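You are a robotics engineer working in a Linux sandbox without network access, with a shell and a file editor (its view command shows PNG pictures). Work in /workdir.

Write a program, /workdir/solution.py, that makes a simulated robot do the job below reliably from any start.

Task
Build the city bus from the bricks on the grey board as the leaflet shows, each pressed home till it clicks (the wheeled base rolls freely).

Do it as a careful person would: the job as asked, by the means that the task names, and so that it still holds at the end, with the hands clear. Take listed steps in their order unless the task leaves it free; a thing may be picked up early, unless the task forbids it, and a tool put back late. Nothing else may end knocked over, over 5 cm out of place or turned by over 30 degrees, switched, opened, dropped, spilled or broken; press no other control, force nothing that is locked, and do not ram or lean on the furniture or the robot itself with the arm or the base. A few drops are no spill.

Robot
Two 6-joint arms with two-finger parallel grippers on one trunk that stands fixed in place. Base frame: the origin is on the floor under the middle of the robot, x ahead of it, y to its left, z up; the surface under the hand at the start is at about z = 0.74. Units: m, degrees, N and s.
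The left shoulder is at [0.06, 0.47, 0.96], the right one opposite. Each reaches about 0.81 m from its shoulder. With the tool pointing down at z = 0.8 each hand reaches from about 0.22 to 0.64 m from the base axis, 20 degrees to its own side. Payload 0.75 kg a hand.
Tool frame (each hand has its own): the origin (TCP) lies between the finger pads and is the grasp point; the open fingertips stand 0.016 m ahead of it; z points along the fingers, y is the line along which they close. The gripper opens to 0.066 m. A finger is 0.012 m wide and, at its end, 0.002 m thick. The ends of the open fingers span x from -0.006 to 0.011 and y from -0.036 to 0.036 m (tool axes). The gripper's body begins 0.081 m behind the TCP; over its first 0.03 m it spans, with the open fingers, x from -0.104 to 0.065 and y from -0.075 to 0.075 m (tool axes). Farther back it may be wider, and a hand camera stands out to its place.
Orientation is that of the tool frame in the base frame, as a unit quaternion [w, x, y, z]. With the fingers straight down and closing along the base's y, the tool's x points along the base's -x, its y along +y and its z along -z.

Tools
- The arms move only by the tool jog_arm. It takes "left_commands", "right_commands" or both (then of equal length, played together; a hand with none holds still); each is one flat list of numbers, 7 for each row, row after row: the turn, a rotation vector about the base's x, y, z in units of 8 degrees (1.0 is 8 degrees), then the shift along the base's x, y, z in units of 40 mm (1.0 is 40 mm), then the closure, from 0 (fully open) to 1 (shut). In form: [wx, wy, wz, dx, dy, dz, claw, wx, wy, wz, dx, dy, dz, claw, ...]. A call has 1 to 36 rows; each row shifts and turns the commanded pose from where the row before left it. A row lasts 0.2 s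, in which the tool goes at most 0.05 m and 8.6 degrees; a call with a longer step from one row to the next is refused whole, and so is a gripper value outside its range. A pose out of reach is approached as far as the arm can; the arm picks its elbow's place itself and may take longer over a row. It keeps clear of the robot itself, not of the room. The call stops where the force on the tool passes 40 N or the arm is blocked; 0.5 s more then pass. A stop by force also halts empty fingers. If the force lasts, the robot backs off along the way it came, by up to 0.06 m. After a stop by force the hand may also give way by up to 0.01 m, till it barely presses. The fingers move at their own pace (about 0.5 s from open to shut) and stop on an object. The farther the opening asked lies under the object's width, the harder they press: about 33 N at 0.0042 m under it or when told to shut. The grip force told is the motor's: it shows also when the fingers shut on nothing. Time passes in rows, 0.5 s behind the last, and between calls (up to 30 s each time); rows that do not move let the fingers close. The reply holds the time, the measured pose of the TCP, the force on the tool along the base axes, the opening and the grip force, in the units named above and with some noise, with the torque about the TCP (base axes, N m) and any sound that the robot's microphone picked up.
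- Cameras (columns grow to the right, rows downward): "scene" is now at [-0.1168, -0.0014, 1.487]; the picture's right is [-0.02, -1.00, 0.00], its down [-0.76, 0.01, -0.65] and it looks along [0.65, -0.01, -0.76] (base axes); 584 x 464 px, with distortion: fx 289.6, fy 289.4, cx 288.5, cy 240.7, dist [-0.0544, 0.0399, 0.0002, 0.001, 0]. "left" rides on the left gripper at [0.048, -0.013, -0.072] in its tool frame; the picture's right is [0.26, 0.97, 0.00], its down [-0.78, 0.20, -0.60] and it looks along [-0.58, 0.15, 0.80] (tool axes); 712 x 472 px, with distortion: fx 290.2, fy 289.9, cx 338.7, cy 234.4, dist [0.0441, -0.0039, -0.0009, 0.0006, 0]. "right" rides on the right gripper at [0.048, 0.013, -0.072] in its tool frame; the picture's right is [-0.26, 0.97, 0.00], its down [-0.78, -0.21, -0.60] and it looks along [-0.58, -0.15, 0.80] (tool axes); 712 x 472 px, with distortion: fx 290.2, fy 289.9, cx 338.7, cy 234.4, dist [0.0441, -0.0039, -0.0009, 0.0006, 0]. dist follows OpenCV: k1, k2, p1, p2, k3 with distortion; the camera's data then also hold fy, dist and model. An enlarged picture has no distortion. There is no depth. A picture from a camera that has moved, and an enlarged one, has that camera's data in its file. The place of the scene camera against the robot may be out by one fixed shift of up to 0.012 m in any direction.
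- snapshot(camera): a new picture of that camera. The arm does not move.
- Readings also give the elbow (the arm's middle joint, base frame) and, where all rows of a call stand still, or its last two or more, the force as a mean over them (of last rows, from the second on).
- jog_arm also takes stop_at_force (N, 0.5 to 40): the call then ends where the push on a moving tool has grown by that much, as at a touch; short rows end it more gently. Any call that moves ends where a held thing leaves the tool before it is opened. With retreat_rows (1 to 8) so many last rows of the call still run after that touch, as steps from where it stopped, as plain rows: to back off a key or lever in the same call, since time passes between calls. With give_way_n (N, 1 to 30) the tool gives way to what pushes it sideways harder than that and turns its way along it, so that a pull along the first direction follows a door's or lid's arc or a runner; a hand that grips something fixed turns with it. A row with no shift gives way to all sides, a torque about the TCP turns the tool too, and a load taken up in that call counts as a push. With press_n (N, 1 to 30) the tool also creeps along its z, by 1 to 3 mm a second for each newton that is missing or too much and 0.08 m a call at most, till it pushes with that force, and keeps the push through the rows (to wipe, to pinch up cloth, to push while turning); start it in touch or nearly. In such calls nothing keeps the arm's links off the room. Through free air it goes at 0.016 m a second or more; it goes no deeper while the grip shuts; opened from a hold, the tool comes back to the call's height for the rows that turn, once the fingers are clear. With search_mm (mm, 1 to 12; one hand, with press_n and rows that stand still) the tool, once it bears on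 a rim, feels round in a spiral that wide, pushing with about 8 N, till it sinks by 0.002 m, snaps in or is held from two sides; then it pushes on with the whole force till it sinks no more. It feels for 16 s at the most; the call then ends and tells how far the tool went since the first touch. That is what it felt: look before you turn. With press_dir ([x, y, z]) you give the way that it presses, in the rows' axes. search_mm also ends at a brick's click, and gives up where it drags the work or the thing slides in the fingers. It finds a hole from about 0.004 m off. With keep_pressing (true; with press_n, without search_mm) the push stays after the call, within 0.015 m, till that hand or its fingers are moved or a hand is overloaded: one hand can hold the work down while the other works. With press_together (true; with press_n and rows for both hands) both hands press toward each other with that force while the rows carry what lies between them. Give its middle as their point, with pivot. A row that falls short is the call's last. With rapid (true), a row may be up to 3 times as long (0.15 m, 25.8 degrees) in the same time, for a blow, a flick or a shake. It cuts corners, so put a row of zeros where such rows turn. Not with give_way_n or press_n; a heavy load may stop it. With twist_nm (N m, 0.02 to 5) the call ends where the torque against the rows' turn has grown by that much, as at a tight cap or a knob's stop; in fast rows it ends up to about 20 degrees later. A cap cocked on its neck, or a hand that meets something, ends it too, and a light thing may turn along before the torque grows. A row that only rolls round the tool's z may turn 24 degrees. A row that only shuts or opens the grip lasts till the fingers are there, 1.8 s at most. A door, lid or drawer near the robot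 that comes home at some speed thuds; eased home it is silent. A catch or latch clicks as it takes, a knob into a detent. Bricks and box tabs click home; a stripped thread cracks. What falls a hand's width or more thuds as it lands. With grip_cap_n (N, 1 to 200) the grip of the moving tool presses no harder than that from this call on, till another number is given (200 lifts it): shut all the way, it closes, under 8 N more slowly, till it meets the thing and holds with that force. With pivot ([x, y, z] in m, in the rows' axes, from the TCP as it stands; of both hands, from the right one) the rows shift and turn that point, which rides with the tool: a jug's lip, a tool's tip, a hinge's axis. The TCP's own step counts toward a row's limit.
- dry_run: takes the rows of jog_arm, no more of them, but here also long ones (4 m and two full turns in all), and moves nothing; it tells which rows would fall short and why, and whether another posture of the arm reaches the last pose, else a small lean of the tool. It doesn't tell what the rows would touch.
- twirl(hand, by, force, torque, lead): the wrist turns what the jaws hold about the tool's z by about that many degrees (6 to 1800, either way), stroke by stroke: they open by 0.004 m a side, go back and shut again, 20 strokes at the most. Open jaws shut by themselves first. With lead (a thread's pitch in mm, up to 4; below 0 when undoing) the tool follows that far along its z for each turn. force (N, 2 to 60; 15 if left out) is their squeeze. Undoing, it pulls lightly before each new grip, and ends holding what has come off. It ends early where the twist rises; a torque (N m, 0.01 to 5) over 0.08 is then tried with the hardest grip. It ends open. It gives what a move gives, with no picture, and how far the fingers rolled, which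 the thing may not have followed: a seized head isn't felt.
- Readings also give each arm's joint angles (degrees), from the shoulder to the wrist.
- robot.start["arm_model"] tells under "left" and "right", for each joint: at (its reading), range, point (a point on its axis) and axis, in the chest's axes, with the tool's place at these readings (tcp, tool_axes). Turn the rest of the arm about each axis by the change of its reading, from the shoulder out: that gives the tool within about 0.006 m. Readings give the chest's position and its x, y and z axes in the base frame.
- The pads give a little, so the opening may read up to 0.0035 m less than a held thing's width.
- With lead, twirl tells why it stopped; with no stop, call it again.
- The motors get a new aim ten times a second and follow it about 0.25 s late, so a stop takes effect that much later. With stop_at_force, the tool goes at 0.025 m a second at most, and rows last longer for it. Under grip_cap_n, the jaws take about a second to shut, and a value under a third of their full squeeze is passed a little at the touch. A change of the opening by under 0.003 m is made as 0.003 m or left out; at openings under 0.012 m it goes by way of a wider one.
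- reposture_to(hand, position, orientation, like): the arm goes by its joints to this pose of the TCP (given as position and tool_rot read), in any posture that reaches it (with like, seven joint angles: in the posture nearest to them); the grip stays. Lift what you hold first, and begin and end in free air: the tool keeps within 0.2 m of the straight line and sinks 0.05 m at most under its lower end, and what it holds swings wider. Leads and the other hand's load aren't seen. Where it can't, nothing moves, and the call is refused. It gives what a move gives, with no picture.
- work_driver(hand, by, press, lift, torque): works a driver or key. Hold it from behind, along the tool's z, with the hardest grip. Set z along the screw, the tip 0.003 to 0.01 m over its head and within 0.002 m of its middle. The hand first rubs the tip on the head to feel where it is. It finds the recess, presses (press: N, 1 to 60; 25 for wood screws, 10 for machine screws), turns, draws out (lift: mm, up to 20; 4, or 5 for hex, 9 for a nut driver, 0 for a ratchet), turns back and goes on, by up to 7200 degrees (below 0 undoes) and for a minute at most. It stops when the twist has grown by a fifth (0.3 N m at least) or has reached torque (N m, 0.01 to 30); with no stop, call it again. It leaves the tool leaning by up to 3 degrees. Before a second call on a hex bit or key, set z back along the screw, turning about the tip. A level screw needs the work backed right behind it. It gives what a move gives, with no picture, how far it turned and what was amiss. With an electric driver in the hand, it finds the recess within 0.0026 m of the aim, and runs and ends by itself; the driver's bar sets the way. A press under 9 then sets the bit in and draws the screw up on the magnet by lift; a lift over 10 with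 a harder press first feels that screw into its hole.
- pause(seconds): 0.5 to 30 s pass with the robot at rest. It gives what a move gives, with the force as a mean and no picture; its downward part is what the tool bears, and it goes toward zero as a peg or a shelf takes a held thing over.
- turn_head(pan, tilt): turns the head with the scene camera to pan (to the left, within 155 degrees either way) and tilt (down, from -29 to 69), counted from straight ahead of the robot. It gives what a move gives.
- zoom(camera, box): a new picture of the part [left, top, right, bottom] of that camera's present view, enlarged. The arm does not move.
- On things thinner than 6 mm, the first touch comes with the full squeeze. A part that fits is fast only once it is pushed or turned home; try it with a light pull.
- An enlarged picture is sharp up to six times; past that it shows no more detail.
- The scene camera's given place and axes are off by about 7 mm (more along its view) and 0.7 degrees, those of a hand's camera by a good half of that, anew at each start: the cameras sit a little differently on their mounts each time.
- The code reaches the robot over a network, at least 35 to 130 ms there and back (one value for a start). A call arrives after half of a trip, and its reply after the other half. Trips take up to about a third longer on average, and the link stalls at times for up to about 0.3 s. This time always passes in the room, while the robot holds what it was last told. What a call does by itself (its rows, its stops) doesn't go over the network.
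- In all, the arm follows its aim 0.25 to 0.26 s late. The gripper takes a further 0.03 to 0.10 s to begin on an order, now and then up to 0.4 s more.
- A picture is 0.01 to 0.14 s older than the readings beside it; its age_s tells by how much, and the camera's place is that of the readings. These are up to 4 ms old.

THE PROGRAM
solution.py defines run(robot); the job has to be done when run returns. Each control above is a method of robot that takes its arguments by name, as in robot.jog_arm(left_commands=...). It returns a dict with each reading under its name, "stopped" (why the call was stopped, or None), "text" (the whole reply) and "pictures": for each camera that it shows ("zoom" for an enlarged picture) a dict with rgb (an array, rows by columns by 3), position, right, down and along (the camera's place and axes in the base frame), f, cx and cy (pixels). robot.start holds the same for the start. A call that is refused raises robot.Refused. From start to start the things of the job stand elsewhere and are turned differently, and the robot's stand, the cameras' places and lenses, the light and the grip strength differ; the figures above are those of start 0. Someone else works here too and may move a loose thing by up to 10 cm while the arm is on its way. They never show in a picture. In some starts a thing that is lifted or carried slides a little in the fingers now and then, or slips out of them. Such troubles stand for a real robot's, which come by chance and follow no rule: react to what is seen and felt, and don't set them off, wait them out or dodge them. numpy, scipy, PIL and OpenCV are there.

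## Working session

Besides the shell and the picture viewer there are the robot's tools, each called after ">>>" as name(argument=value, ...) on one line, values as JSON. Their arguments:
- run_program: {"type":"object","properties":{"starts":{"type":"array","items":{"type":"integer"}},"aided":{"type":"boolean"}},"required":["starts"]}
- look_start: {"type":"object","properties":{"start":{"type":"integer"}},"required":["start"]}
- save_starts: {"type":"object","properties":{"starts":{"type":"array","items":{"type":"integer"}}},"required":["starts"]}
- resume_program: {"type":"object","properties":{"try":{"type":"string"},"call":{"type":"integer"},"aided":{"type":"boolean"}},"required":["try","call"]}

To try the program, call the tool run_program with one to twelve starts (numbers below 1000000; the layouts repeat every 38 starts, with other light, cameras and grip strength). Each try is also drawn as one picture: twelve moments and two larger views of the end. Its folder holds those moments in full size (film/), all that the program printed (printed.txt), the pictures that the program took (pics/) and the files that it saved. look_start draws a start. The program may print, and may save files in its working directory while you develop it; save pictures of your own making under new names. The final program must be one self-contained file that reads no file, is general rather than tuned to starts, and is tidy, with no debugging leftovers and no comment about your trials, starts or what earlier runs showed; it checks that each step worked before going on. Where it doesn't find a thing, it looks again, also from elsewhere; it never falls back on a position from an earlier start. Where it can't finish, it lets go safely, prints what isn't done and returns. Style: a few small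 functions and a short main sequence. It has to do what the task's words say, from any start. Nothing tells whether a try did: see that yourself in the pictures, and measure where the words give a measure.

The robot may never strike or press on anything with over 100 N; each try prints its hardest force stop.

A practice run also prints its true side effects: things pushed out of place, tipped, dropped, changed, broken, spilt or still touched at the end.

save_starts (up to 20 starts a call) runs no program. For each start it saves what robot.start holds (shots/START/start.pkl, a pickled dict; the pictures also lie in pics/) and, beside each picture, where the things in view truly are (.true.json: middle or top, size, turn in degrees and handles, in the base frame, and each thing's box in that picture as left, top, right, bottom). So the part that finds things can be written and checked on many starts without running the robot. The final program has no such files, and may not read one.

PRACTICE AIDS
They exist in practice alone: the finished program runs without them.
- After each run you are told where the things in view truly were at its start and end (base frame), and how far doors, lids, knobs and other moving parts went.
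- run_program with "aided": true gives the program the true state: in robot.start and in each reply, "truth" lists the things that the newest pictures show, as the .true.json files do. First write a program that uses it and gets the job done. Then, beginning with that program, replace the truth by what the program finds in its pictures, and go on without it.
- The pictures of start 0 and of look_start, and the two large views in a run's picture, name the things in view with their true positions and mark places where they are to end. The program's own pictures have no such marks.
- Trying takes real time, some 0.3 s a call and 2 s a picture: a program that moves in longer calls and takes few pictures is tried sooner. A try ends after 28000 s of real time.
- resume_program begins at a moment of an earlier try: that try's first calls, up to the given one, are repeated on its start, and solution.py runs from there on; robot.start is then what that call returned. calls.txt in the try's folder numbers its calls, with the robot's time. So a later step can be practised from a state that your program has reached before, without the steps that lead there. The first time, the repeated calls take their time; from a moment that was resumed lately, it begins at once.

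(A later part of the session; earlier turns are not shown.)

```bash
cd /workdir && for f in $(ls src/*.py | head -4); do echo "#### $f"; cat $f; done | head -c 29000
```

```text
#### src/a_geom.py
"""Builds the city bus of the leaflet, brick by brick, guided by the cameras."""
import copy
import itertools
from collections import Counter
from contextlib import contextmanager, suppress
from dataclasses import dataclass, field
from functools import partial
from operator import itemgetter

import cv2
import numpy as np
from numpy.linalg import inv, norm
from scipy.spatial import ConvexHull, KDTree
from scipy.spatial.transform import Rotation

X, Y, Z = np.eye(3)


class Setback(Exception):
    """A step did not go as planned."""


# ---------------------------------------------------------------- poses

def frame(shift=(0, 0, 0), turn=(0, 0, 0)):
    """A 4x4 pose from a shift (m) and a rotation vector (degrees)."""
    pose = np.eye(4)
    pose[:3, :3] = cv2.Rodrigues(np.radians(np.asarray(turn, float)))[0]
    pose[:3, 3] = shift
    return pose


def turn_of(pose):
    return Rotation.from_matrix(pose[:3, :3]).as_rotvec(degrees=True)


def carry(pose, points):
    return np.asarray(points) @ pose[:3, :3].T + pose[:3, 3]


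def gap(start, end):
    """The shift and the turn, in the outer axes, that lead from one pose to another."""
    return end[:3, 3] - start[:3, 3], turn_of(end[:3, :3] @ start[:3, :3].T)


def moved(pose, shift=(0, 0, 0), turn=(0, 0, 0), about=None):
    """A pose turned about a point (its origin by default) and shifted, in the outer axes."""
    about = pose[:3, 3] if about is None else np.asarray(about)
    return frame(about + shift, turn) @ frame(-about) @ pose


def unit(vectors):
    return vectors / np.maximum(norm(vectors, axis=-1, keepdims=True), 1e-12)


def lattice(*ranges):
    return np.array(list(itertools.product(*ranges)))


QUARTER_TURNS = [frame(turn=turn) for turn in Rotation.create_group("O").as_rotvec(degrees=True)]


def uppermost(pose):
    """The one of a pose's own six directions that points up most."""
    return max(QUARTER_TURNS, key=lambda turn: pose[2] @ turn[:, 2])[:3, 2].round()


def levelled(pose):
    return moved(pose, turn=np.degrees(np.cross(pose[:3, :3] @ uppermost(pose), Z)))


#### src/b_shapes.py
# ---------------------------------------------------------------- shapes

PITCH, BRICK, PLATE, PLAY = 0.016, 0.0192, 0.0064, 0.0002
STUD_HEIGHT, STUD_RADIUS, STUD_BORE = 0.0042, 0.0047, 0.0029
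DECK = 0.032
SPACING = 0.0015


def segment(start, end):
    """Samples (point, tangent) along a straight edge."""
    start, end = np.asarray(start, float), np.asarray(end, float)
    count = max(2, round(norm(end - start) / SPACING))
    points = start + np.outer((np.arange(count) + 0.5) / count, end - start)
    return np.stack([points, np.tile(unit(end - start), (count, 1))], 1)


def outline(corners):
    return np.concatenate([segment(a, b) for a, b in zip(corners, np.roll(corners, -1, 0))])


def circle(centre, radius, count, first=X, second=Y):
    angle = (np.arange(count)[:, None] + 0.5) * 2 * np.pi / count
    outward = np.cos(angle) * first + np.sin(angle) * second
    return np.stack([centre + radius * outward, np.cos(angle) * second - np.sin(angle) * first], 1)


class Shape:
    """Edges to look for in a picture, and convex bodies (face planes, a ball round each) that can hide them."""

    def __init__(self, edges=(), planes=(), balls=()):
        self.edges = np.concatenate([np.empty((0, 2, 3)), *edges])
        self.planes, self.balls = np.reshape(planes, (-1, 10, 4)), np.reshape(balls, (-1, 4))
        self.points = self.edges[:, 0]

    def __add__(self, other):
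        return Shape([self.edges, other.edges], np.r_[self.planes, other.planes], np.r_[self.balls, other.balls])

    def at(self, pose):
        edges = np.stack([carry(pose, self.points), self.edges[:, 1] @ pose[:3, :3].T], 1)
        return Shape([edges], self.planes @ inv(pose), np.c_[carry(pose, self.balls[:, :3]), self.balls[:, 3]])

    def box(self):
        """Middle and size."""
        return (self.points.min(0) + self.points.max(0)) / 2, np.ptp(self.points, axis=0)

    def hides(self, eye, points):
        """Which points lie behind one of the bodies, or all but graze it, seen from the eye."""
        centres = self.balls[:, :3] - eye
        passes = (centres ** 2).sum(1) - (unit(points - eye) @ centres.T) ** 2
        point, body = np.nonzero(passes < self.balls[:, 3] ** 2)
        height = (self.planes[body, :, :3] @ points[point, :, None])[..., 0] + self.planes[body, :, 3] + 0.0001
        rise = (self.planes @ (*eye, 1))[body] - height - 0.05 * norm(points[point] - eye, axis=1)[:, None]
        enters, leaves = np.where(rise < 0, -height / rise, 0).max(1), np.where(rise > 0, -height / rise, 1).min(1)
        return np.bincount(point[enters < leaves], minlength=len(points)) > 0


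def solid(edges, corners):
    planes = np.unique(ConvexHull(corners).equations.round(6), axis=0)
    centre = corners.mean(0)
    return Shape(edges, np.resize(planes, (10, 4)), [*centre, norm(corners - centre, axis=1).max()])


def prism(profile, length):
    """A (y, z) profile drawn out along x."""
    near, far = (np.array([(side * length / 2, y, z) for y, z in profile]) for side in (-1, 1))
    edges = [outline(near), outline(far)] + [segment(a, b) for a, b in zip(near, far)]
    return solid(edges, np.vstack([near, far]))


def block(columns, rows, top, bottom=0.0):
    half = rows * PITCH / 2 - PLAY
    return prism([(-half, bottom), (half, bottom), (half, top), (-half, top)], columns * PITCH - 2 * PLAY)


def stud_places(columns, rows):
    return PITCH * (lattice(range(columns), range(rows), [0]) - ((columns - 1) / 2, (rows - 1) / 2, 0))


def studs(columns, rows, level, aside=0.0):
    top = STUD_HEIGHT * Z
    rings = [circle(top, STUD_RADIUS, 16), circle(top, STUD_BORE, 14), circle(0 * Z, STUD_RADIUS, 12)]
    corners = np.vstack([circle(end, STUD_RADIUS, 8)[:, 0] for end in (top, -0.001 * Z)])
    stud = solid(rings, corners)
    return sum((stud.at(frame(place + (0, aside, level))) for place in stud_places(columns, rows)), Shape())


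def hollow(columns, rows):
    """The inner rim of an underside and the posts in it."""
    rim = np.array([(1, 1, 0), (1, -1, 0), (-1, -1, 0), (-1, 1, 0)]) * (stud_places(columns, rows).max(0) + STUD_RADIUS)
    radius = PITCH / 2 * np.sqrt(min(rows, 2)) - STUD_RADIUS
    return Shape([outline(rim)] + [circle(place, radius, 18) for place in stud_places(columns - 1, max(rows - 1, 1))])


def brick_shape(columns, rows, height):
    return block(columns, rows, height) + studs(columns, rows, height) + hollow(columns, rows)


def window_shape():
    opening = [(-0.0265, 0.0065), (0.0265, 0.0065), (0.0265, 0.0325), (-0.0265, 0.0325)]
    faces = [outline([(x, side * (PITCH / 2 - PLAY), z) for x, z in opening]) for side in (-1, 1)]
    return brick_shape(4, 1, 2 * BRICK) + Shape(faces)


def slope_shape():
    half = PITCH - PLAY
    profile = [(-half, 0), (half, 0), (half, BRICK), (0, BRICK), (-half, 0.0064)]
    return prism(profile, 4 * PITCH - 2 * PLAY) + studs(4, 1, BRICK, PITCH / 2) + hollow(4, 2)


def base_shape():
    hubs = (-0.0065 * Y, 0.0065 * Y)
    corners = np.vstack([circle(hub, 0.014, 8, X, Z)[:, 0] for hub in hubs])
    wheel = solid([circle(hub, 0.014, 40, X, Z) for hub in hubs], corners)
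    wheels = (wheel.at(frame(place)) for place in lattice((-0.065, 0.065), (-0.040, 0.040), [0.014]))
    return sum(wheels, block(10, 4, DECK, BRICK) + studs(10, 4, DECK))


def on_fingers(points, width):
    """Points given in mm on one finger, in the tool's frame, for both fingers."""
    return [(np.array(points) / 1000 + Y * width / 2) * (1, side, 1) for side in (-1, 1)]


def finger_shape(width):
    rims = [((8.0, 0, 16.5), (-1.66, 0, 16.45)), ((-1.66, 0, 16.45), (-14.8, 3.62, -20)),
            ((7.93, 1.9, 17.13), (13.0, 12.64, -8))]
    return Shape([segment(*ends) for rim in rims for ends in on_fingers(rim, width)])


def finger_hulls(width):
    blade = [(9.2, -0.6, 17.5), (9.2, 2.6, 17.5), (-2.4, -0.6, 17.5), (-2.4, 2.6, 17.5),
             (21.5, 5, -45), (21.5, 29, -45), (-25, 5, -45), (-25, 20, -45)]
    knuckle = [(30, 5, -47), (30, 26, -47), (34, 5, -58), (34, 28, -58), (15, 5, -38), (15, 28, -38),
               (-27, 5, -45), (-27, 5, -66), (-27, 28, -66), (33, 5, -66), (33, 28, -66)]
    return on_fingers(blade, width) + on_fingers(knuckle, width)


# ---------------------------------------------------------------- the leaflet

@dataclass(eq=False)
class Kind:
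    """A sort of piece, with the turns that leave it looking the same, the push (N) that it bears in the fingers,
    and the height over its seat below which it has caught the studs."""
    colour: str
    name: str
    shape: Shape
    turns: tuple = (0, 180)
    wheeled: bool = False
    bears: int = 36
    caught: float = 0.0043

    def __str__(self):
        return f"the {self.colour} {self.name}"

    def handle(self):
        """Middle and size of the box that the fingers take."""
        return (block(10, 4, DECK, BRICK) if self.wheeled else self.shape).box()


@dataclass(eq=False)
class Thing:
    kind: Kind
    pose: np.ndarray

    def body(self):
        return self.kind.shape.at(self.pose)

    def middle(self):
        return carry(self.pose, self.kind.shape.box()[0])


HUES = {"red": 0, "yellow": 23, "blue": 110}
BASE = Kind("black", "wheeled base", base_shape(), wheeled=True)
BEAM = Kind("blue", "1x8 brick", brick_shape(8, 1, BRICK))
BONNET = Kind("red", "sloped brick", slope_shape(), (0,))
SIDE_WINDOW = Kind("yellow", "window", window_shape(), bears=22, caught=0.0035)
END_WINDOW = Kind("white", "window", window_shape(), bears=22, caught=0.0035)
ROOF = Kind("red", "4x4 plate", brick_shape(4, 4, PLATE), (0, 90, 180, 270))
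SIGN = Kind("yellow", "1x2 brick", brick_shape(2, 1, BRICK), bears=22, caught=0.0035)


def slot(kind, ahead, left, above_deck, turn=0):
    """A piece in its place on the base, so many studs from the middle."""
    return Thing(kind, frame((ahead * PITCH, left * PITCH, DECK + above_deck), turn * Z))


LEAFLET = [slot(BEAM, -1, 1.5, 0), slot(BEAM, -1, -1.5, 0),
           slot(BONNET, 4, 0, 0, 90),
           slot(SIDE_WINDOW, -1, 1.5, BRICK), slot(SIDE_WINDOW, -1, -1.5, BRICK),
           slot(END_WINDOW, 2.5, 0, BRICK, 90), slot(END_WINDOW, -4.5, 0, BRICK, 90),
           slot(ROOF, -3, 0, 3 * BRICK), slot(ROOF, 1, 0, 3 * BRICK),
           slot(SIGN, 2.5, 0, 3 * BRICK + PLATE, 90)]


def bodies(things):
    return sum((thing.body() for thing in things), Shape())


BUSES = [BASE] + [Kind("black", "wheeled base", BASE.shape + bodies(LEAFLET[:step + 1]), (0,), True)
                  for step in range(len(LEAFLET))]


def parts(thing):
    """The single pieces that a thing consists of."""
    if not thing.kind.wheeled:
        return [thing]
    steps = LEAFLET[:BUSES.index(thing.kind)]
    return [Thing(BASE, thing.pose)] + [Thing(step.kind, thing.pose @ step.pose) for step in steps]


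def box_of(thing, margin=0.0):
    """A box as its pose and its half sizes."""
    middle, size = thing.kind.shape.box()
    return thing.pose @ frame(middle), size / 2 + margin


def handle_of(thing, margin=0.0):
    middle, size = thing.kind.handle()
    return thing.pose @ frame(middle), size / 2 + margin


def clearances(poses, points, boxes):
    """For each box and each pose, how near to the box the points come that ride with the pose."""
    points = np.c_[points, np.ones(len(points))].T.astype(np.float32)
    return np.array([(abs((inv(box) @ poses)[:, :3].astype(np.float32) @ points) - np.reshape(half, (-1, 1)))
                     .max(1).min(1) for box, half in boxes]).reshape(len(boxes), len(poses))


#### src/c_view.py
# ---------------------------------------------------------------- pictures

def sample(image, pixels):
    """Bilinear values of an image at an array (a, b, 2) of pixels."""
    return cv2.remap(image, pixels.astype(np.float32), None, cv2.INTER_LINEAR)


def tints(rgb):
    """Hue, saturation and the brightness against that of the picture's lighter parts."""
    hue, vivid, light = cv2.split(cv2.cvtColor(rgb, cv2.COLOR_RGB2HSV).astype(np.float32))
    return hue, vivid, light / np.percentile(light, 70)


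def hue_gap(hue, colour):
    return abs((hue - HUES[colour] + 90) % 180 - 90)


def widened(mask, pixels):
    return cv2.dilate(np.uint8(mask), np.ones((3, 3)), iterations=pixels) > 0


@dataclass(order=True)
class Fit:
    """A shape's pose in a picture: merit weighs all the evidence, score is the share of edges found."""
    merit: float
    score: float
    pose: np.ndarray = field(compare=False)


class View:
    """An enlarged picture, its camera's pose and the edges in it."""

    def __init__(self, reply, camera=None):
        picture = reply["pictures"]["zoom"]
        self.rgb, self.focal = picture["rgb"], picture["f"]
        self.middle = np.array([picture["cx"], picture["cy"]])
        self.camera = self.told(picture) if camera is None else camera
        self.covered = np.zeros(self.rgb.shape[:2], np.uint8)
        tones = cv2.GaussianBlur(np.sqrt(self.rgb.astype(np.float32) + 6), (0, 0), 0.8)
        across, down = (cv2.Scharr(tones, -1, *order) / 32 for order in ((1, 0), (0, 1)))
        self.edges = np.dstack([(across ** 2 - down ** 2).sum(2), 2 * (across * down).sum(2)])
        self.edges /= max(12 * np.median(norm(self.edges, axis=2)), 0.002)

    @staticmethod
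    def told(picture):
        camera = frame(picture["position"])
        axes = np.transpose([picture[name] for name in ("right", "down", "along")])
        camera[:3, :3] = Rotation.from_matrix(axes).as_matrix()
        return camera

    def project(self, points):
        local = carry(inv(self.camera), points)
        return self.focal * local[..., :2] / np.maximum(local[..., 2:], 0.002) + self.middle

    def ground(self, pixels, level):
        """The points at a given height that some pixels show."""
        flat = (np.asarray(pixels, float) - self.middle) / self.focal
        rays = flat @ self.camera[:3, :2].T + self.camera[:3, 2]
        return self.camera[:3, 3] + rays * (level - self.camera[2, 3]) / rays[..., 2:]

    def lowered(self, pose, point, level):
        """A pose slid along the line of sight until one of its points is at a level."""
        return moved(pose, self.ground(self.project(point), level) - point)

    def within(self, mask):
        """This view with only the edges in a mask."""
        part = copy.copy(self)
        part.edges = self.edges * cv2.blur(np.float32(mask), (3, 3))[..., None]
        return part

    def favouring(self, colour):
        """This view without the edges that only things of other colours make; pale ones may be glare and stay."""
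        hue, vivid, light = tints(self.rgb)
        if colour in HUES:
            own = (hue_gap(hue, colour) < 12) & (vivid > 70) & (light > 0.1)
        else:
            own = (vivid < 110) & (light > 0.3) | (colour == "black")
        other = ~own & ((vivid > 70) | (light < 0.4))
        own, other = (cv2.medianBlur(np.uint8(mask), 3) for mask in (own, other))
        return self.within(widened(own, 1) | ~widened(other, 3))

    def paint(self, mask, points, value):
        """Fills the outline of some points in a mask."""
        return cv2.fillConvexPoly(mask, cv2.convexHull(self.project(points).round().astype(np.int32)), value)

    def shows(self, pixels):
        return sample(1 - self.covered, pixels[:, None])[:, 0] > 0

    def visible(self, shape, pose, others=Shape()):
        """The edge samples of a shape that this picture should show."""
        eye, points = self.camera[:3, 3], carry(pose, shape.points)
        seen = self.shows(self.project(points))
        seen[seen] = ~(shape.at(pose) + others).hides(eye, points[seen])
        return shape.edges[seen]

    def trace(self, edges, pose):
        """Points in space, their pixels and the edges' normals in the picture."""
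        points = carry(pose, edges[:, 0])
        pixels = self.project(points)
        along = unit(self.project(points + 1e-4 * edges[:, 1] @ pose[:3, :3].T) - pixels)
        return points, pixels, along[:, ::-1] * (1, -1)

    @staticmethod
    def response(edges, pixels, normals):
        """How strongly edges with these normals show at an array (edge, trial, 2) of pixels."""
        doubled = np.stack([normals[:, 0] ** 2 - normals[:, 1] ** 2, 2 * normals.prod(1)], 1)
        return (sample(edges, pixels) @ doubled[:, :, None].astype(np.float32))[..., 0]

    def judge(self, edges, pose):
        """How well the picture shows edges right at the samples; samples that fall together count as one."""
        _, pixels, normals = self.trace(edges, pose)
        steps = np.array([-0.5, 0, 0.5, -2.5, 2.5])
        profile = self.response(self.edges, pixels[:, None] + steps[:, None] * normals[:, None], normals).clip(0)
        at, beside = profile[:, :3].max(1), profile[:, 3:].max(1)
        support = at / (at + 1 + 0.5 * beside)
        crowd = np.exp(-KDTree(pixels).query(pixels, 8)[0] ** 2 / 2.5).sum(1)
        return Fit(np.sum((support - 0.35) / crowd), support.mean(), pose)

    def refine(self, shape, start, others=Shape(), blurs=(4, 2.5, 1.5, 1), degrees=4):
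        """Pulls a shape onto the picture's edges; it is free by about a centimetre and so many degrees."""
        pose, stiffness = start, np.diag(np.repeat([0.01, degrees], 3) ** -2.0)
        for blur in blurs:
            edges = self.visible(shape, pose, others)
            if len(edges) < 20:
                return Fit(-np.inf, 0.0, start)
            for _ in range(5):
                slopes, offsets, weights = self.pulls(edges, pose, blur)
                drift = inv(start) @ pose
                push = slopes.T @ (weights * offsets) - stiffness @ np.r_[drift[:3, 3], turn_of(drift)]
                step = np.linalg.solve(slopes.T @ (weights[:, None] * slopes) + stiffness, push)
                pose = pose @ frame(step[:3], step[3:])
        return self.judge(edges, pose)

    def pulls(self, edges, pose, blur):
        """Per edge sample: pixels moved per change of pose, way to the nearest edge, and trust."""
        points, pixels, normals = self.trace(edges, pose)
        steps = np.arange(-3 * blur, 3 * blur + 0.1, 0.5)
        profile = self.response(self.edges, pixels[:, None] + steps[:, None] * normals[:, None], normals).clip(0)
        before, here, after = profile[:, :-2], profile[:, 1:-1], profile[:, 2:]
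        places = steps[1:-1] + 0.25 * ((after - before) / (2 * here - before - after + 1e-9)).clip(-1, 1)
        odds = np.where((here > before) & (here >= after), here / np.sqrt(1 + here), 0)
        odds = odds * np.exp(-0.5 * (places / blur) ** 2)
        total = odds.sum(1)
        local = np.concatenate([np.broadcast_to(np.eye(3), (len(edges), 3, 3)),
                                np.radians(np.cross(np.eye(3), edges[:, :1]))], 1)
        nudged = self.project(points[:, None] + 1e-5 * local @ pose[:3, :3].T) - pixels[:, None]
        slopes = (nudged * normals[:, None]).sum(2) / 1e-5
        return slopes, (odds * places).sum(1) / (total + 1e-9), total / (total + 1) / (8 * blur ** 2)

    def search(self, shape, poses, reach, others=Shape(), keep=4, blur=2.0):
        """The best matches when each pose is slid across the picture by up to reach (m)."""
        soft = cv2.GaussianBlur(self.edges / (1 + norm(self.edges, axis=2, keepdims=True)), (0, 0), blur)
        found = []
        for pose in poses:
            edges = self.visible(shape, pose, others)
            if len(edges) < 20:
                continue
            points, pixels, normals = self.trace(edges[::1 + len(edges) // 300], pose)
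            metres = carry(inv(self.camera), points)[:, 2].mean() / self.focal
            steps = np.arange(-np.ceil(reach / metres / blur), np.ceil(reach / metres / blur) + 1) * blur
            slides = np.dstack(np.meshgrid(steps, steps))
            scores = self.response(soft, pixels[:, None] + slides.reshape(-1, 2), normals)
            scores = scores.mean(0).reshape(len(steps), -1)
            for peak in zip(*np.nonzero(scores >= cv2.dilate(scores, np.ones((5, 5))))):
                found.append((scores[peak], pose, self.camera[:3, :2] @ slides[peak] * metres))
        found.sort(key=lambda match: -match[0])
        return [moved(pose, shift) for _, pose, shift in found[:keep]]

    def find(self, shape, poses, reach, others=Shape(), keep=4):
        """The best fit near some poses, tried against its look-alikes: slightly rolled, or a stud further on."""
        def weigh(fit):
            fit.merit -= 15 * norm((np.array(poses) - fit.pose) @ (*top, 1), axis=1).min() / reach
            return fit

        top = shape.points[:, 2].max() * Z
        trials = self.search(shape, poses, reach, others, keep) + poses[:1]
        best = max(weigh(self.refine(shape, trial, others)) for trial in trials)
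        hops = [moved(np.eye(4), turn=angle * axis, about=top) for angle in (-7, -3, 3, 7) for axis in (X, Y)]
        hops += [frame(step * axis) for step in (-PITCH, PITCH) for axis in (X, Y)]
        for _ in range(4):
            rival = max(weigh(self.refine(shape, best.pose @ hop, others, (2, 1))) for hop in hops)
            if rival.merit <= best.merit + 2:
                break
            best = rival
        return best


#### src/d_arm.py
# ---------------------------------------------------------------- arms

OPEN = 0.066
TIP = np.array([0.0033, 0, 0.0165])
DOWN = np.diag([-1.0, 1, -1, 1])
LOWEST = np.array([-100, -150, 12, -110, 8, -170])
HIGHEST = np.array([100, -10, 160, 110, 122, 170])
ROWS_PER_DEGREE = np.array([0.3, 0.3, 0.2, 0.15, 0.15, 0.15])
SAG = np.array([0, -1.25, -0.35, 0, 0, 0])
FRICTION = np.array([0.15, 0.9, 0.34, 0.18, 0.21, 0.1])
BODY_FRONT, BODY_TOP = 0.175, 0.92
GRIPPER_CORNERS = lattice((-0.104, 0.065), (-0.075, 0.075), [-0.078], [1]).T
STIFFNESS, TOUCH = 300.0, 10.0
SURE, UNSURE = 0.022, 0.05
WHOLE = (0, 0, np.inf, np.inf)


class Link:
    """Calls the robot's controls and keeps count, by ear, of the bricks that sit home."""

    def __init__(self, robot):
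        self.robot, self.start, self.clicks = robot, robot.start, 0

    def call(self, control, **arguments):
        try:
            reply = getattr(self.robot, control)(**arguments)
        except self.robot.Refused as refusal:
            raise Setback(f"{control} was refused: {refusal}") from None
        heard = str(reply.get("heard"))
        self.clicks += heard.count("click") - heard.count("pop")
        return reply

    def zoom(self, camera, box=WHOLE, pose=None):
        size = self.start["pictures"][camera]["rgb"].shape[1::-1]
        return View(self.call("zoom", camera=camera, box=np.minimum(box, size + size).tolist()), pose)


class Arm:
    """One arm. Its poses are true ones: the readings, corrected by what its camera has seen."""

    def __init__(self, link, side):
        self.link, self.side, self.reply = link, side, link.start
        model = link.start["arm_model"][side]
        joints = np.vstack([np.array(model["point"])[1::2], model["tcp"]]) + link.start["chest position"]
        self.shoulder, self.links = joints[0], norm(np.diff(joints, axis=0), axis=1)
        self.home = frame(self.shoulder + (0.29, 0, 0.04)) @ DOWN
        self.aim, self.claw, self.load = self.reading(), 0.0, None
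        self.offset, self.twist, self.doubt = np.zeros(3), np.zeros(3), UNSURE
        self.mount = inv(self.aim) @ View.told(link.start["pictures"][side])
        self.sag, self.friction, self.mishaps = SAG, FRICTION, []

    def reading(self):
        pose = frame(self.reply[self.side + "_position"])
        pose[:3, :3] = Rotation.from_quat(np.roll(self.reply[self.side + "_tool_rot"], -1)).as_matrix()
        return pose

    def bearings(self, points):
        """The axes outward, round the shoulder and up."""
        outward = unit((points - self.shoulder) * (1, 1, 0))
        return np.stack([outward, np.cross(Z, outward), Z + 0 * outward], -1)

    def corrected(self, poses, sign=1):
        """The true poses for some readings or, with a sign of -1, the readings for true poses."""
        axes, poses = self.bearings(poses[..., :3, 3] + min(sign, 0) * self.offset), poses.copy()
        poses[..., :3, :3] = axes @ frame(turn=sign * self.twist)[:3, :3] @ axes.swapaxes(-1, -2) @ poses[..., :3, :3]
        poses[..., :3, 3] += sign * self.offset
        return poses

    def pose(self):
        return self.corrected(self.reading())

    def width(self):
        return self.reply[self.side + "_width"]

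    def angles(self, poses):
        """Waist, shoulder, elbow and three wrist angles for one pose of the tool, or for many."""
        poses = self.corrected(poses, -1)
        upper, fore, hand = self.links
        x, y, z = (poses[..., :3, 3] - hand * poses[..., :3, 2] - self.shoulder).T
        bend = np.arccos(np.clip((x * x + y * y + z * z - upper ** 2 - fore ** 2) / (2 * upper * fore), -1, 1))
        dip = -np.arctan2(z, np.hypot(x, y)) - np.arctan2(fore * np.sin(bend), upper + fore * np.cos(bend))
        waist, slope = np.arctan2(y, x), dip + bend
        along = np.array([np.cos(slope) * np.cos(waist), np.cos(slope) * np.sin(waist), -np.sin(slope)])
        aside = np.array([-np.sin(waist), np.cos(waist), 0 * waist])
        back, across, ahead = poses[..., :3, :3].T
        return np.degrees([waist, dip, bend,
                           np.arctan2(sum(aside * ahead), sum(np.cross(aside, along, axis=0) * ahead)),
                           np.arccos(sum(along * ahead).clip(-1, 1)),
                           np.arctan2(sum(along * across), -sum(along * back))]).T

    def place(self, angles):
        """The reading that belongs to some angles."""
        pose = frame(self.shoulder)
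        for axis, angle, length in zip((Z, Y, Y, X, Y, X), angles, (0, *self.links[:2], 0, 0, self.links[2])):
            pose = pose @ frame(turn=axis * angle) @ frame(length * X)
        return pose @ frame(turn=90 * Y)

    def strain(self, poses):
        """Grows as poses near the joints' limits or the robot's own body."""
        angles, corners = self.angles(poses), self.corrected(poses, -1) @ GRIPPER_CORNERS
        room = np.maximum(corners[..., 0, :] - BODY_FRONT, corners[..., 2, :] - BODY_TOP).min(-1)
        cramp = 50 * np.exp(-room / 0.005)
        return cramp + (10 / np.maximum([angles - LOWEST, HIGHEST - angles], 1e-3)).sum((0, -1))

    def between(self, start, end, parts):
        """Readings on the way from some angles to others: the tool goes straight and turns as the joints do."""
        poses = np.array([self.place(start + part * (end - start)) for part in parts])
        poses[:, :3, 3] = np.outer(1 - parts, self.place(start)[:3, 3]) + np.outer(parts, self.place(end)[:3, 3])
        return poses

    def rows_to(self, aim):
        shift, turn = gap(self.aim, aim)
        count = int(max(norm(shift) / 0.048, norm(turn) / 8.4)) + 1
        shift, turn = np.round(shift / count, 4), turn / count
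        self.aim = moved(self.aim, count * shift, count * turn)
        return [[*(turn / 8), *(shift / 0.04), self.claw]] * count

    def play(self, aims):
        rows = [row for aim in [*aims, aims[-1]] for row in self.rows_to(aim)]
        for first in range(0, len(rows), 36):
            commands = np.ravel(rows[first:first + 36]).tolist()
            self.reply = self.link.call("jog_arm", **{self.side + "_commands": commands})
            if self.reply["stopped"]:
                self.aim = self.reading()
                raise Setback(f"the {self.side} arm was stopped: {self.reply['stopped']}")

    def go(self, *poses, learn=True):
        """Moves through poses, leading each joint by its sag and friction, which it learns in free air."""
        aims, goal = [], self.angles(self.pose())
        for pose in poses:
            start, goal = goal, self.angles(pose)
            way = np.clip((goal - start) / 0.06, -1, 1)
            lead, count = self.sag + way * self.friction, int(norm((goal - start) * ROWS_PER_DEGREE)) + 3
            parts = np.sin(np.arange(1, count + 1) * np.pi / 2 / count) ** 2
            aims += list(self.between(start + lead, goal + lead, parts))
        self.play(aims)
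        if norm(gap(self.pose(), poses[-1])[0]) > 0.035:
            raise Setback(f"the {self.side} arm falls short of its aim")
        if learn:
            self.learn(goal - self.angles(self.pose()), way)

    def learn(self, short, way):
        """Corrects the leads, within narrow bounds, by how far the joints that moved fell short."""
        if self.reply[self.side + "_wrist_force"][2] > TOUCH:
            raise Setback(f"the {self.side} hand came down on something")
        lesson = (np.clip(short, -1, 1) - 0.6 * np.clip(short, -0.2, 0.2)) * (abs(way) == 1)
        friction = np.clip(self.friction + 0.3 * lesson * way, 0.9 * FRICTION - 0.04, 1.1 * FRICTION + 0.06)
        self.sag = np.clip(self.sag + 0.95 * lesson - (friction - self.friction) * way, SAG - 1, SAG + 1)
        self.friction = friction

    def come(
```

```bash
cd /workdir && sed -n '/    def come(/,$p' src/d_arm.py; cat src/e_survey.py; cat src/f_plan.py
```

```text
    def come(self, pose, way=0.012 * Z, learn=True):
        """Comes down to a pose out of a slight lean, so that every joint arrives from a known side."""
        self.go(moved(pose, way, self.bearings(pose[:3, 3]) @ (-0.9, 0.4, 0.9)), pose, learn=learn)

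    def push(self, force):
        """Bears straight down where the tool stands; no force lets the joints go slack."""
        angles = self.angles(self.pose())
        levers = [self.place(angles)[2, 3] - self.place(angles + step)[2, 3] for step in np.eye(6)] / np.radians(1)
        lead = np.degrees(force * levers / STIFFNESS) + self.friction * np.clip(force * levers, -1, 1)
        self.play([self.place(angles + self.sag + lead)])

    def grip(self, width):
        self.claw = 1 - width / OPEN
        self.play([self.aim])

    def park(self):
        """Settles out of the head's view; this also gives the commanded pose a known value."""
        self.reply = self.link.call("reposture_to", hand=self.side, position=self.home[:3, 3].tolist(),
                                    orientation=[0, 0, 1, 0], like=self.reply[self.side + "_joint angles"])
        self.aim = self.home

    def anchor(self, seen, true, trust):
        """Corrects the readings by a thing's known pose; of the turn that it shows, only a share is trusted."""
        relative = inv(self.pose()) @ seen
        self.twist += trust * (gap(seen, true)[1] @ self.bearings(true[:3, 3]))
        self.offset += gap(self.pose() @ relative, true)[0]

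    def held(self):
        return [Thing(piece.kind, self.pose() @ piece.pose) for piece in [self.load] if piece]

    def look(self, box=WHOLE):
        view = self.link.zoom(self.side, box, self.pose() @ self.mount)
        for hull in finger_hulls(self.width()):
            view.paint(view.covered, carry(self.pose(), hull), 1)
        return view

    def calibrate(self):
        """Finds how the camera sits on the hand, from where it sees the open fingers."""
        view = self.link.zoom(self.side, [160, 80, 540, 332], self.mount)
        fingers = finger_shape(self.width())
        trials = view.search(fingers, [frame(depth * Z) for depth in np.arange(-0.012, 0.013, 0.001)], 0.014)
        best = max(view.refine(fingers, trial, degrees=0.3) for trial in trials)
        self.mount = inv(best.pose) @ self.mount
        return best


# ---------------------------------------------------------------- looking over the table

TABLE, BOARD_HEIGHT = 0.74, 0.006
BOARD = Kind("grey", "board", prism([(-0.38, -BOARD_HEIGHT), (0.38, -BOARD_HEIGHT), (0.38, 0), (-0.38, 0)], 0.31))
FOUND = 0.55
BY_FIT = itemgetter(0)


def colour_mask(view, colour):
    """Where a colour shows. White on a white table is told by its corners alone."""
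    hue, vivid, light = tints(cv2.blur(view.rgb, (3, 3)))
    if colour in HUES:
        mask = (hue_gap(hue, colour) < 9) & (vivid > 150) & (light > 0.15)
    elif colour == "black":
        mask = (light < 0.3) & (vivid < 150)
    else:
        pale = cv2.erode(np.uint8((vivid < 80) & (cv2.blur(light, (5, 5)) > 0.4)), np.ones((7, 7)))
        mask = (cv2.cornerMinEigenVal(light, 5) > 0.0002) & (pale > 0)
    return cv2.morphologyEx(np.uint8(mask), cv2.MORPH_CLOSE, np.ones((11, 11)))


def resting_poses(kind, point):
    """For each side that a piece may lie on and each quarter that it may face, poses with its middle at a point."""
    sides = [0 * X, 90 * X, 90 * Y, 180 * X] + [-90 * X, -90 * Y, 141 * X] * (kind is BONNET)
    return [[frame(point, yaw * Z) @ frame(turn=side) @ frame(-kind.handle()[0]) for yaw in range(first, first + 90, 6)]
            for side in sides[:1 if kind.wheeled else None]
            for first in range(0, 360 // (1 if side.sum() % 180 else len(kind.turns)), 90)]


class Gaze:
    """A camera that stands still for a while; look(box) takes its pictures."""

    def __init__(self, look):
        self.look, self.whole = look, look()

    def at(self, point, span):
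        """An enlarged picture, about span metres wide, around a point."""
        whole, size = self.whole, np.array(self.whole.rgb.shape[1::-1])
        half = min(whole.focal * span / abs(carry(inv(whole.camera), point)[2]) / size[0], 1) * size / 2
        middle = np.clip(whole.project(point), half, size - half)
        return self.look(np.r_[middle - half, middle + half].round().tolist())


class Table:
    """What lies where, and how many steps of the leaflet are done."""

    def __init__(self, link):
        self.link, self.head, self.board = link, None, None
        self.things, self.steps = [], 0

    def find_board(self):
        """Finds the board and, by its known height, corrects the place of the head's camera."""
        places = lattice(np.arange(0.36, 0.62, 0.02), np.arange(-0.2, 0.21, 0.04), [TABLE], range(-6, 7, 2))
        top = Shape([BOARD.shape.edges[BOARD.shape.points[:, 2] == 0][::4]])
        for pan in (0, -8, 8):
            self.link.call("turn_head", pan=pan, tilt=52)
            view = self.link.zoom("scene")
            fit = view.find(top, [frame(place[:3], place[3] * Z) for place in places], 0.025, keep=30)
            if fit.score > FOUND:
                self.board = Thing(BOARD, view.lowered(levelled(fit.pose), fit.pose[:3, 3], TABLE + BOARD_HEIGHT))
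                camera = moved(view.camera, gap(fit.pose, self.board.pose)[0])
                self.head = Gaze(partial(self.link.zoom, "scene", pose=camera))
                return
        raise Setback(f"{BOARD} is not in sight")

    def inside_board(self, points):
        return (BOARD.shape.box()[1] / 2 - abs(carry(inv(self.board.pose), points)))[..., :2].min(-1)

    def bus(self):
        for thing in self.things:
            if thing.kind.wheeled:
                return thing
        raise Setback(f"{BASE} is not in sight")

    def besides(self, thing):
        return [other for other in self.things if other is not thing]

    def missing(self):
        kinds = [BUSES[self.steps]] + [step.kind for step in LEAFLET[self.steps:]]
        return list((Counter(kinds) - Counter(thing.kind for thing in self.things)).elements())

    def perches(self, view, pose, points):
        """The poses along the line of sight in which some points would lie on top of the bus."""
        way = np.array([view.lowered(pose, carry(pose, points.mean(0)), TABLE + height)
                        for height in np.arange(0.17, 0.03, -0.001)])
        for bus in [thing for thing in self.things if thing.kind.wheeled]:
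            touches = clearances(way, points, [box_of(part) for part in parts(bus)]).min(0) < 0
            balances = clearances(way, [points.mean(0)], [handle_of(bus, Z + 0.006)])[0] < 0
            yield from way[touches & balances & ~np.roll(touches, 1)]

    def settled(self, view, kind, pose):
        """A fitted piece, slid along the line of sight to where it rests on the board, the table or the bus."""
        inside = self.inside_board(carry(pose, kind.shape.points))
        if norm(gap(pose, levelled(pose))[1]) < (3 if inside.min() < 0 < inside.max() else 8):
            pose = levelled(pose)
        points = carry(pose, kind.shape.points)
        lowest = points[points[:, 2] < points[:, 2].min() + 0.001].mean(0)
        foot = view.ground(view.project(lowest), TABLE + BOARD_HEIGHT)
        rests = [view.lowered(pose, lowest, TABLE + BOARD_HEIGHT * (self.inside_board(foot) > 0)),
                 *self.perches(view, pose, kind.shape.points)]
        return Thing(kind, min(rests, key=lambda rest: norm(gap(pose, rest)[0])))

    def explained(self, view, colour):
        """What the known things take up in a picture; of the bus, only its pieces of a colour, bar the roof."""
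        mask = 0 * view.covered
        for thing in sorted(self.things, key=lambda thing: not thing.kind.wheeled):
            for part in parts(thing):
                if (counts := part is thing or part.kind.colour == colour) or part.kind is ROOF:
                    view.paint(mask, part.body().points, int(counts))
        return widened(mask, 3)

    def patches(self, views, colour):
        """The middles and radii of patches of a colour that no known thing explains, largest first."""
        found = []
        for side, view in views.items():
            strip = lattice(self.board.pose[0, 3] + np.array([-0.23, 0.23]), (side - 0.24, side + 0.24), [TABLE])
            mask = colour_mask(view, colour) & view.paint(0 * view.covered, strip, 1)
            _, _, stats, middles = cv2.connectedComponentsWithStats(mask & ~view.covered & ~self.explained(view, colour))
            for (_, _, width, height, area), point in zip(stats[1:], view.ground(middles[1:], TABLE + 0.02)):
                metres = norm(point - view.camera[:3, 3]) / view.focal
                if area * metres ** 2 > 0.008 ** 2 and abs(point[1] - side) < 0.16:
                    weight = area * np.exp(min(self.inside_board(point), 0) / 0.05)
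                    found.append((weight, point, max(width, height) * metres / 2))
        return [patch[1:] for patch in sorted(found, key=lambda patch: -patch[0])]

    def recognise(self, view, guesses, reach):
        """Notes the piece that fits best, of some guesses (kind, poses); the leaflet's print must not pass."""
        colour, others = guesses[0][0].colour, bodies(self.things)
        view.covered |= self.explained(view, colour)
        part = view.within(widened(colour_mask(view, colour), 12)) if colour in HUES else view
        matches = sorted(((part.refine(kind.shape, trial, others), kind) for kind, poses in guesses
                          for trial in part.search(kind.shape, poses, reach, others, 3) or poses[:1]), key=BY_FIT)
        fit, kind = max(((part.find(kind.shape, [fit.pose], UNSURE, others, 0), kind) for fit, kind in matches[-3:]),
                        key=BY_FIT)
        thing = self.settled(view, kind, fit.pose)
        past_board = thing.middle()[0] > self.board.body().points[:, 0].max()
        enough = FOUND + 0.15 * past_board - 0.08 * (kind in BUSES[1:])
        if found := fit.score > enough and fit.merit > 0.025 * len(kind.shape.points):
            self.things.append(thing)
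        return found

    def inspect(self, gaze, kinds, point, radius):
        """Tries some kinds on a patch, lying on the table or on top of the bus."""
        view = gaze.at(point, 0.28)
        spots = [frame(point), *self.perches(view, frame(point), 0.008 * lattice(*[range(-3, 4)] * 2, (-1, 1)))]
        guesses = [(kind, poses) for kind in kinds for spot in spots for poses in resting_poses(kind, spot[:3, 3])]
        return self.recognise(view, guesses, np.clip(0.6 * radius, 0.025, 0.05))

    def survey(self, gaze, doubted=()):
        """Finds the missing pieces: the doubted ones first where they last lay, then all by their colours."""
        ahead, middle, _ = self.board.pose[:3, 3]
        views = {side: gaze.at((ahead, side, TABLE), 0.56) for side in middle + np.arange(-0.45, 0.5, 0.3)}
        self.things = [thing for thing in self.things if thing not in doubted]
        for thing in sorted(doubted, key=lambda thing: thing.pose[0, 3]):
            view = views[min(views, key=lambda side: abs(side - thing.pose[1, 3]))]
            fit = view.refine(thing.kind.shape, thing.pose, bodies(self.things), [1])
            if fit.score > FOUND and not thing.kind.wheeled:
                self.things.append(thing)
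            else:
                ways = [[thing.pose]] + resting_poses(thing.kind, thing.middle()) * (not thing.kind.wheeled)
                self.recognise(gaze.at(thing.middle(), 0.28), [(thing.kind, poses) for poses in ways], 0.025)
        for colour in ("black", "blue", "red", "yellow", "white"):
            passed = 0
            while kinds := {kind for kind in self.missing() if kind.colour == colour}:
                patches = self.patches(views, colour)[passed:8]
                if not patches:
                    break
                passed += not self.inspect(gaze, kinds, *patches[0])


# ---------------------------------------------------------------- planning

EXTRA_MOVE, HOPELESS = 7, 80
ELBOW_ROOM = 0.03


@dataclass
class Grip:
    """The tool's pose in a piece's frame, the width and depth that it takes, and how awkward that is."""
    pose: np.ndarray
    width: float
    depth: float
    bother: float

    def opening(self):
        return min(OPEN, self.width + 0.014)


@dataclass(order=True)
class Move:
    """An arm takes a piece to a place on the board or, with none given, to its place on the bus."""
    cost: float
    arm: Arm = field(compare=False)
    piece: Thing = field(compare=False)
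    grip: Grip = field(compare=False)
    place: np.ndarray = field(compare=False, default=None)


def facing(up):
    """The four quarter turns that bring z to a direction."""
    return [turn for turn in QUARTER_TURNS if turn[:3, 2] @ up > 0.5]


def grips(kind, up):
    """The ways to take a piece that lies with a given side up."""
    middle, size = kind.handle()
    for turn in facing(up):
        length, width, height = abs(size @ turn[:3, :3])
        for tilt, shift in lattice(range(-50, 51, 10), (-0.2, 0, 0.2) if length > 0.06 else [0]):
            depth = min(0.014, height - 0.0018 - 0.0001 * abs(tilt))
            tips = frame(middle) @ turn @ frame((shift * length, 0, height / 2 - depth), tilt * Y)
            if width < OPEN:
                on_slope = kind is BONNET and width < 0.06
                yield Grip(tips @ DOWN @ frame(-TIP), width, depth, abs(tilt) / 20 + abs(shift) * 5 + 30 * on_slope)


def next_up(kind, up):
    """The side that a piece should have up after one more quarter turn towards standing upright."""
    if kind.handle()[1][0] > OPEN:
        return Z if up[2] > 0 or up[0] else X
    return -Y if up[2] < 0 else Z


def onward_grips(kind, up):
    """The grips with which a piece can be tipped to its next side or, standing upright, pressed home."""
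    if up[2] > 0:
        width = kind.handle()[1][0 if kind is BONNET else 1]
        return [grip for grip in grips(kind, up) if grip.bother == 0 and np.isclose(grip.width, width)]
    return [grip for grip in grips(kind, up) if grip.pose[:3, 2] @ next_up(kind, up) < -0.6]


def standoff(tools):
    """Where the hand stands to look before it takes a piece."""
    return frame(0.035 * Z) @ tools @ frame(-0.05 * Z)


def hand_points(width):
    """Points over the fingers, and just under the gripper's body and camera."""
    blades = [np.linspace(hull[:4], hull[4:], 7).reshape(-1, 3) for hull in finger_hulls(width + 0.001)[:2]]
    body = lattice(np.linspace(-0.104, 0.065, 6), np.linspace(-0.075, 0.075, 5), [-0.078])
    return np.vstack([*blades, body, lattice([0.065], (-0.03, 0, 0.03), [-0.06])])


def box_points(kind):
    middle, size = kind.shape.box()
    return middle + size * lattice(*(np.linspace(-0.5, 0.5, 2 + int(side / 0.02)) for side in size * (1, 1, 0)))


def gaps(kind, poses, things):
    """Seen from above, how near a piece at each of some poses comes to each of some things."""
    return clearances(poses, box_points(kind), [box_of(thing, Z) for thing in things])


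def apart(piece, other):
    return gaps(piece.kind, piece.pose[None], [other]).item()


def obstacles(table, piece):
    """Boxes round the other things, the board, the table and the leaflet's side of it."""
    boxes = [(frame((0, 0, TABLE - 1)), 1), (table.board.pose @ frame(1.275 * X), 1), box_of(table.board)]
    for thing in table.besides(piece):
        if apart(piece, thing) < 0.012:
            boxes += [box_of(part) for part in parts(thing)]
        else:
            boxes.append(box_of(thing, 0.012 if thing.kind.wheeled else 0.004))
    return boxes


def crowding(distances, scale):
    return 6 * np.exp(-np.maximum(distances / scale, -9)).sum(0)


def effort(arm, grip, poses, boxes):
    """How hard it is for an arm to hold a piece with a grip, for each of some poses of the piece."""
    tools = poses @ grip.pose
    cost = grip.bother + arm.strain(tools) + arm.strain(standoff(tools))
    within = cost < HOPELESS
    cost[within] += crowding(clearances(tools[within], hand_points(grip.opening()), boxes), 0.003)
    return cost


def takings(arms, table, piece, choice):
    """Each arm with each of some grips on a piece, the easiest first; one that has gone wrong counts as harder."""
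    def cost(arm, grip):
        repeats = sum(norm(arm.angles(piece.pose @ grip.pose) - angles) < 25 for angles in arm.mishaps)
        return effort(arm, grip, piece.pose[None], boxes)[0] + 5 * repeats ** 2

    boxes = obstacles(table, piece) + [handle_of(part) for part in parts(piece)]
    return sorted(Move(cost(arm, grip), arm, piece, grip) for arm in arms for grip in choice)


def seatings(arm, buses, step, tool):
    """Each way round that a piece can sit, with the strain of holding it there on buses at some poses."""
    for turn in step.kind.turns:
        seat = step.pose @ frame(turn=turn * Z)
        hand = seat @ tool
        if step.kind is not ROOF or abs(hand[1, 1]) > 0.7:
            blindness = 2 - 20 * norm((hand @ arm.mount)[:2, 3])
            yield arm.strain(buses @ hand) + arm.strain(frame(0.05 * Z) @ buses @ hand) + blindness, seat


def seating_strain(arm, buses, step, grip):
    return np.min([strain for strain, _ in seatings(arm, buses, step, grip.pose)], axis=0)


def overhang(table, kind, poses):
    """Grows as a piece at some poses nears the board's edge."""
    inside = table.inside_board((poses[:, :3, :3] @ box_points(kind).T + poses[:, :3, 3:]).transpose(2, 0, 1))
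    on, beside = (crowding(side.min(0, keepdims=True) - 0.008, 0.006) for side in (inside, -inside))
    return on if kind.wheeled else np.minimum(on, beside + 4)


def places(table, kind, up):
    """Poses all over the board, and just beside it, for a piece with a given side up."""
    middle, size = kind.shape.box()
    spots = lattice(np.arange(-0.12, 0.13, 0.015), np.arange(-0.45, 0.46, 0.03), [size @ abs(up) / 2])
    spots[abs(spots[:, 1]) > BOARD.shape.box()[1][1] / 2, 2] -= BOARD_HEIGHT
    turns = [frame(turn=yaw * Z) @ inv(facing(up)[0]) @ frame(-middle) for yaw in range(0, 360, 15)]
    return (np.array([table.board.pose @ frame(spot) for spot in spots])[:, None] @ turns).reshape(-1, 4, 4)


def hand_over(table):
    """The room, as large as the base, at the near edge of the board where both arms reach."""
    return Thing(BASE, frame((table.board.pose[0, 3] - 0.135, 0, TABLE), 90 * Z))


def site_costs(builder, table, poses):
    """How badly some poses suit the bus: it should stand across the builder's reach, away from the hand-over."""
    bus, outward = table.bus(), (poses[:, :3, 3] - builder.shoulder) * (1, 1, 0)
    strains = [seating_strain(builder, poses, step, onward_grips(step.kind, Z)[0]) for step in LEAFLET[3:]]
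    return (np.mean(strains, axis=0) + overhang(table, bus.kind, poses)
            + 25 * (unit(outward) * poses[:, :3, 0]).sum(1) ** 2 + 1500 * (norm(outward, axis=1) - 0.48) ** 2
            + crowding(np.maximum(gaps(bus.kind, poses, table.besides(bus)) - ELBOW_ROOM, 0), 0.015)
            + crowding(gaps(bus.kind, poses, [hand_over(table)]) - 2 * ELBOW_ROOM, 0.025))


def best_carry(arms, table, piece, choice, poses, costs):
    """The cheapest way to bring a piece, with one of some grips, to one of some poses."""
    boxes, good = obstacles(table, piece), costs < costs.min() + 25
    picks = takings(arms, table, piece, list(choice))[:40]
    for move in picks:
        totals = move.cost + costs[good] + effort(move.arm, move.grip, poses[good], boxes)
        move.cost, move.place = totals.min(), poses[good][totals.argmin()]
    return min(picks)


def detour(arms, table, piece, up, spared):
    """The best way to set a piece down with a given side up, well off some things, where it can be taken further."""
    kind, now = piece.kind, uppermost(piece.pose)
    poses = places(table, kind, up)
    costs = (overhang(table, kind, poses) + crowding(gaps(kind, poses, table.besides(piece)) - 0.015, 0.01)
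             + crowding(gaps(kind, poses, spared) - 1.3 * ELBOW_ROOM, 0.01))
    poses, costs = poses[costs < costs.min() + 15], costs[costs < costs.min() + 15]
    costs += np.min([effort(arm, grip, poses, obstacles(table, piece)) + 2 * EXTRA_MOVE * arms.index(arm)
                     for arm in (arms[:1] if now[2] > 0 else arms) for grip in onward_grips(kind, up)], axis=0)
    choice = grips(kind, now) if up @ now else onward_grips(kind, now)
    return best_carry(arms, table, piece, choice, poses, costs + EXTRA_MOVE)


def advance(arms, table, piece):
    """The best way to get on with a piece: onto the bus, tipped over, or first to a handier place."""
    up, bus = uppermost(piece.pose), table.bus()
    shifted = detour(arms, table, piece, up, [bus])
    if up[2] <= 0:
        shifted.cost += 3 * EXTRA_MOVE
        return min(shifted, detour(arms, table, piece, next_up(piece.kind, up), [bus]))
    direct = takings(arms[:1], table, piece, onward_grips(piece.kind, up))
    for move in direct:
        move.cost += seating_strain(move.arm, bus.pose, LEAFLET[table.steps], move.grip)
    return min(shifted, *direct)


def prepare_site(arms, table):
    """The move, if one is needed, that makes room at a good site for the bus or brings the bus there."""
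    bus = table.bus()
    sites = np.concatenate([[bus.pose], places(table, bus.kind, Z)])
    costs = site_costs(arms[0], table, sites)
    costs[0] -= HOPELESS if table.steps else EXTRA_MOVE
    move = best_carry(arms, table, bus, grips(bus.kind, Z), sites, 3 * costs) if costs.argmin() else None
    site = move.place if move else bus.pose
    for piece in table.besides(bus):
        if (move or not table.steps) and gaps(bus.kind, site[None], [piece]) < 0.8 * ELBOW_ROOM:
            return detour(arms, table, piece, uppermost(piece.pose), [Thing(BASE, site), hand_over(table)])
    return move


def choices(arms, table, pieces):
    """Moves in the order of preference: take off what has fallen on the bus, ready the site, get on with a piece,
    or clear away what hems it in."""
    bus = table.bus()
    for piece in table.besides(bus):
        if piece.middle()[2] > TABLE + DECK and apart(piece, bus) < 0:
            yield detour(arms, table, piece, uppermost(piece.pose), [bus])
            return
    yield prepare_site(arms, table)
    for piece in pieces:
        yield advance(arms, table, piece)
    for piece, other in itertools.product(pieces, table.besides(bus) + [bus]):
        if other is not piece and apart(piece, other) < ELBOW_ROOM:
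            yield detour(arms, table, other, uppermost(other.pose), [piece] + [bus] * (other is not bus))


def next_move(arms, table):
    kind = LEAFLET[table.steps].kind
    pieces = [thing for thing in table.things if thing.kind is kind]
    if not pieces:
        raise Setback(f"{kind} is not in sight")
    pieces.sort(key=lambda piece: norm(piece.middle() - arms[0].shoulder))
    tried = []
    for move in filter(None, choices(arms, table, pieces)):
        if move.cost < 2 * HOPELESS:
            return move
        tried.append(move)
    if min(tried).cost > 12 * HOPELESS:
        raise Setback(f"neither hand gets at {kind}")
    return min(tried)
```

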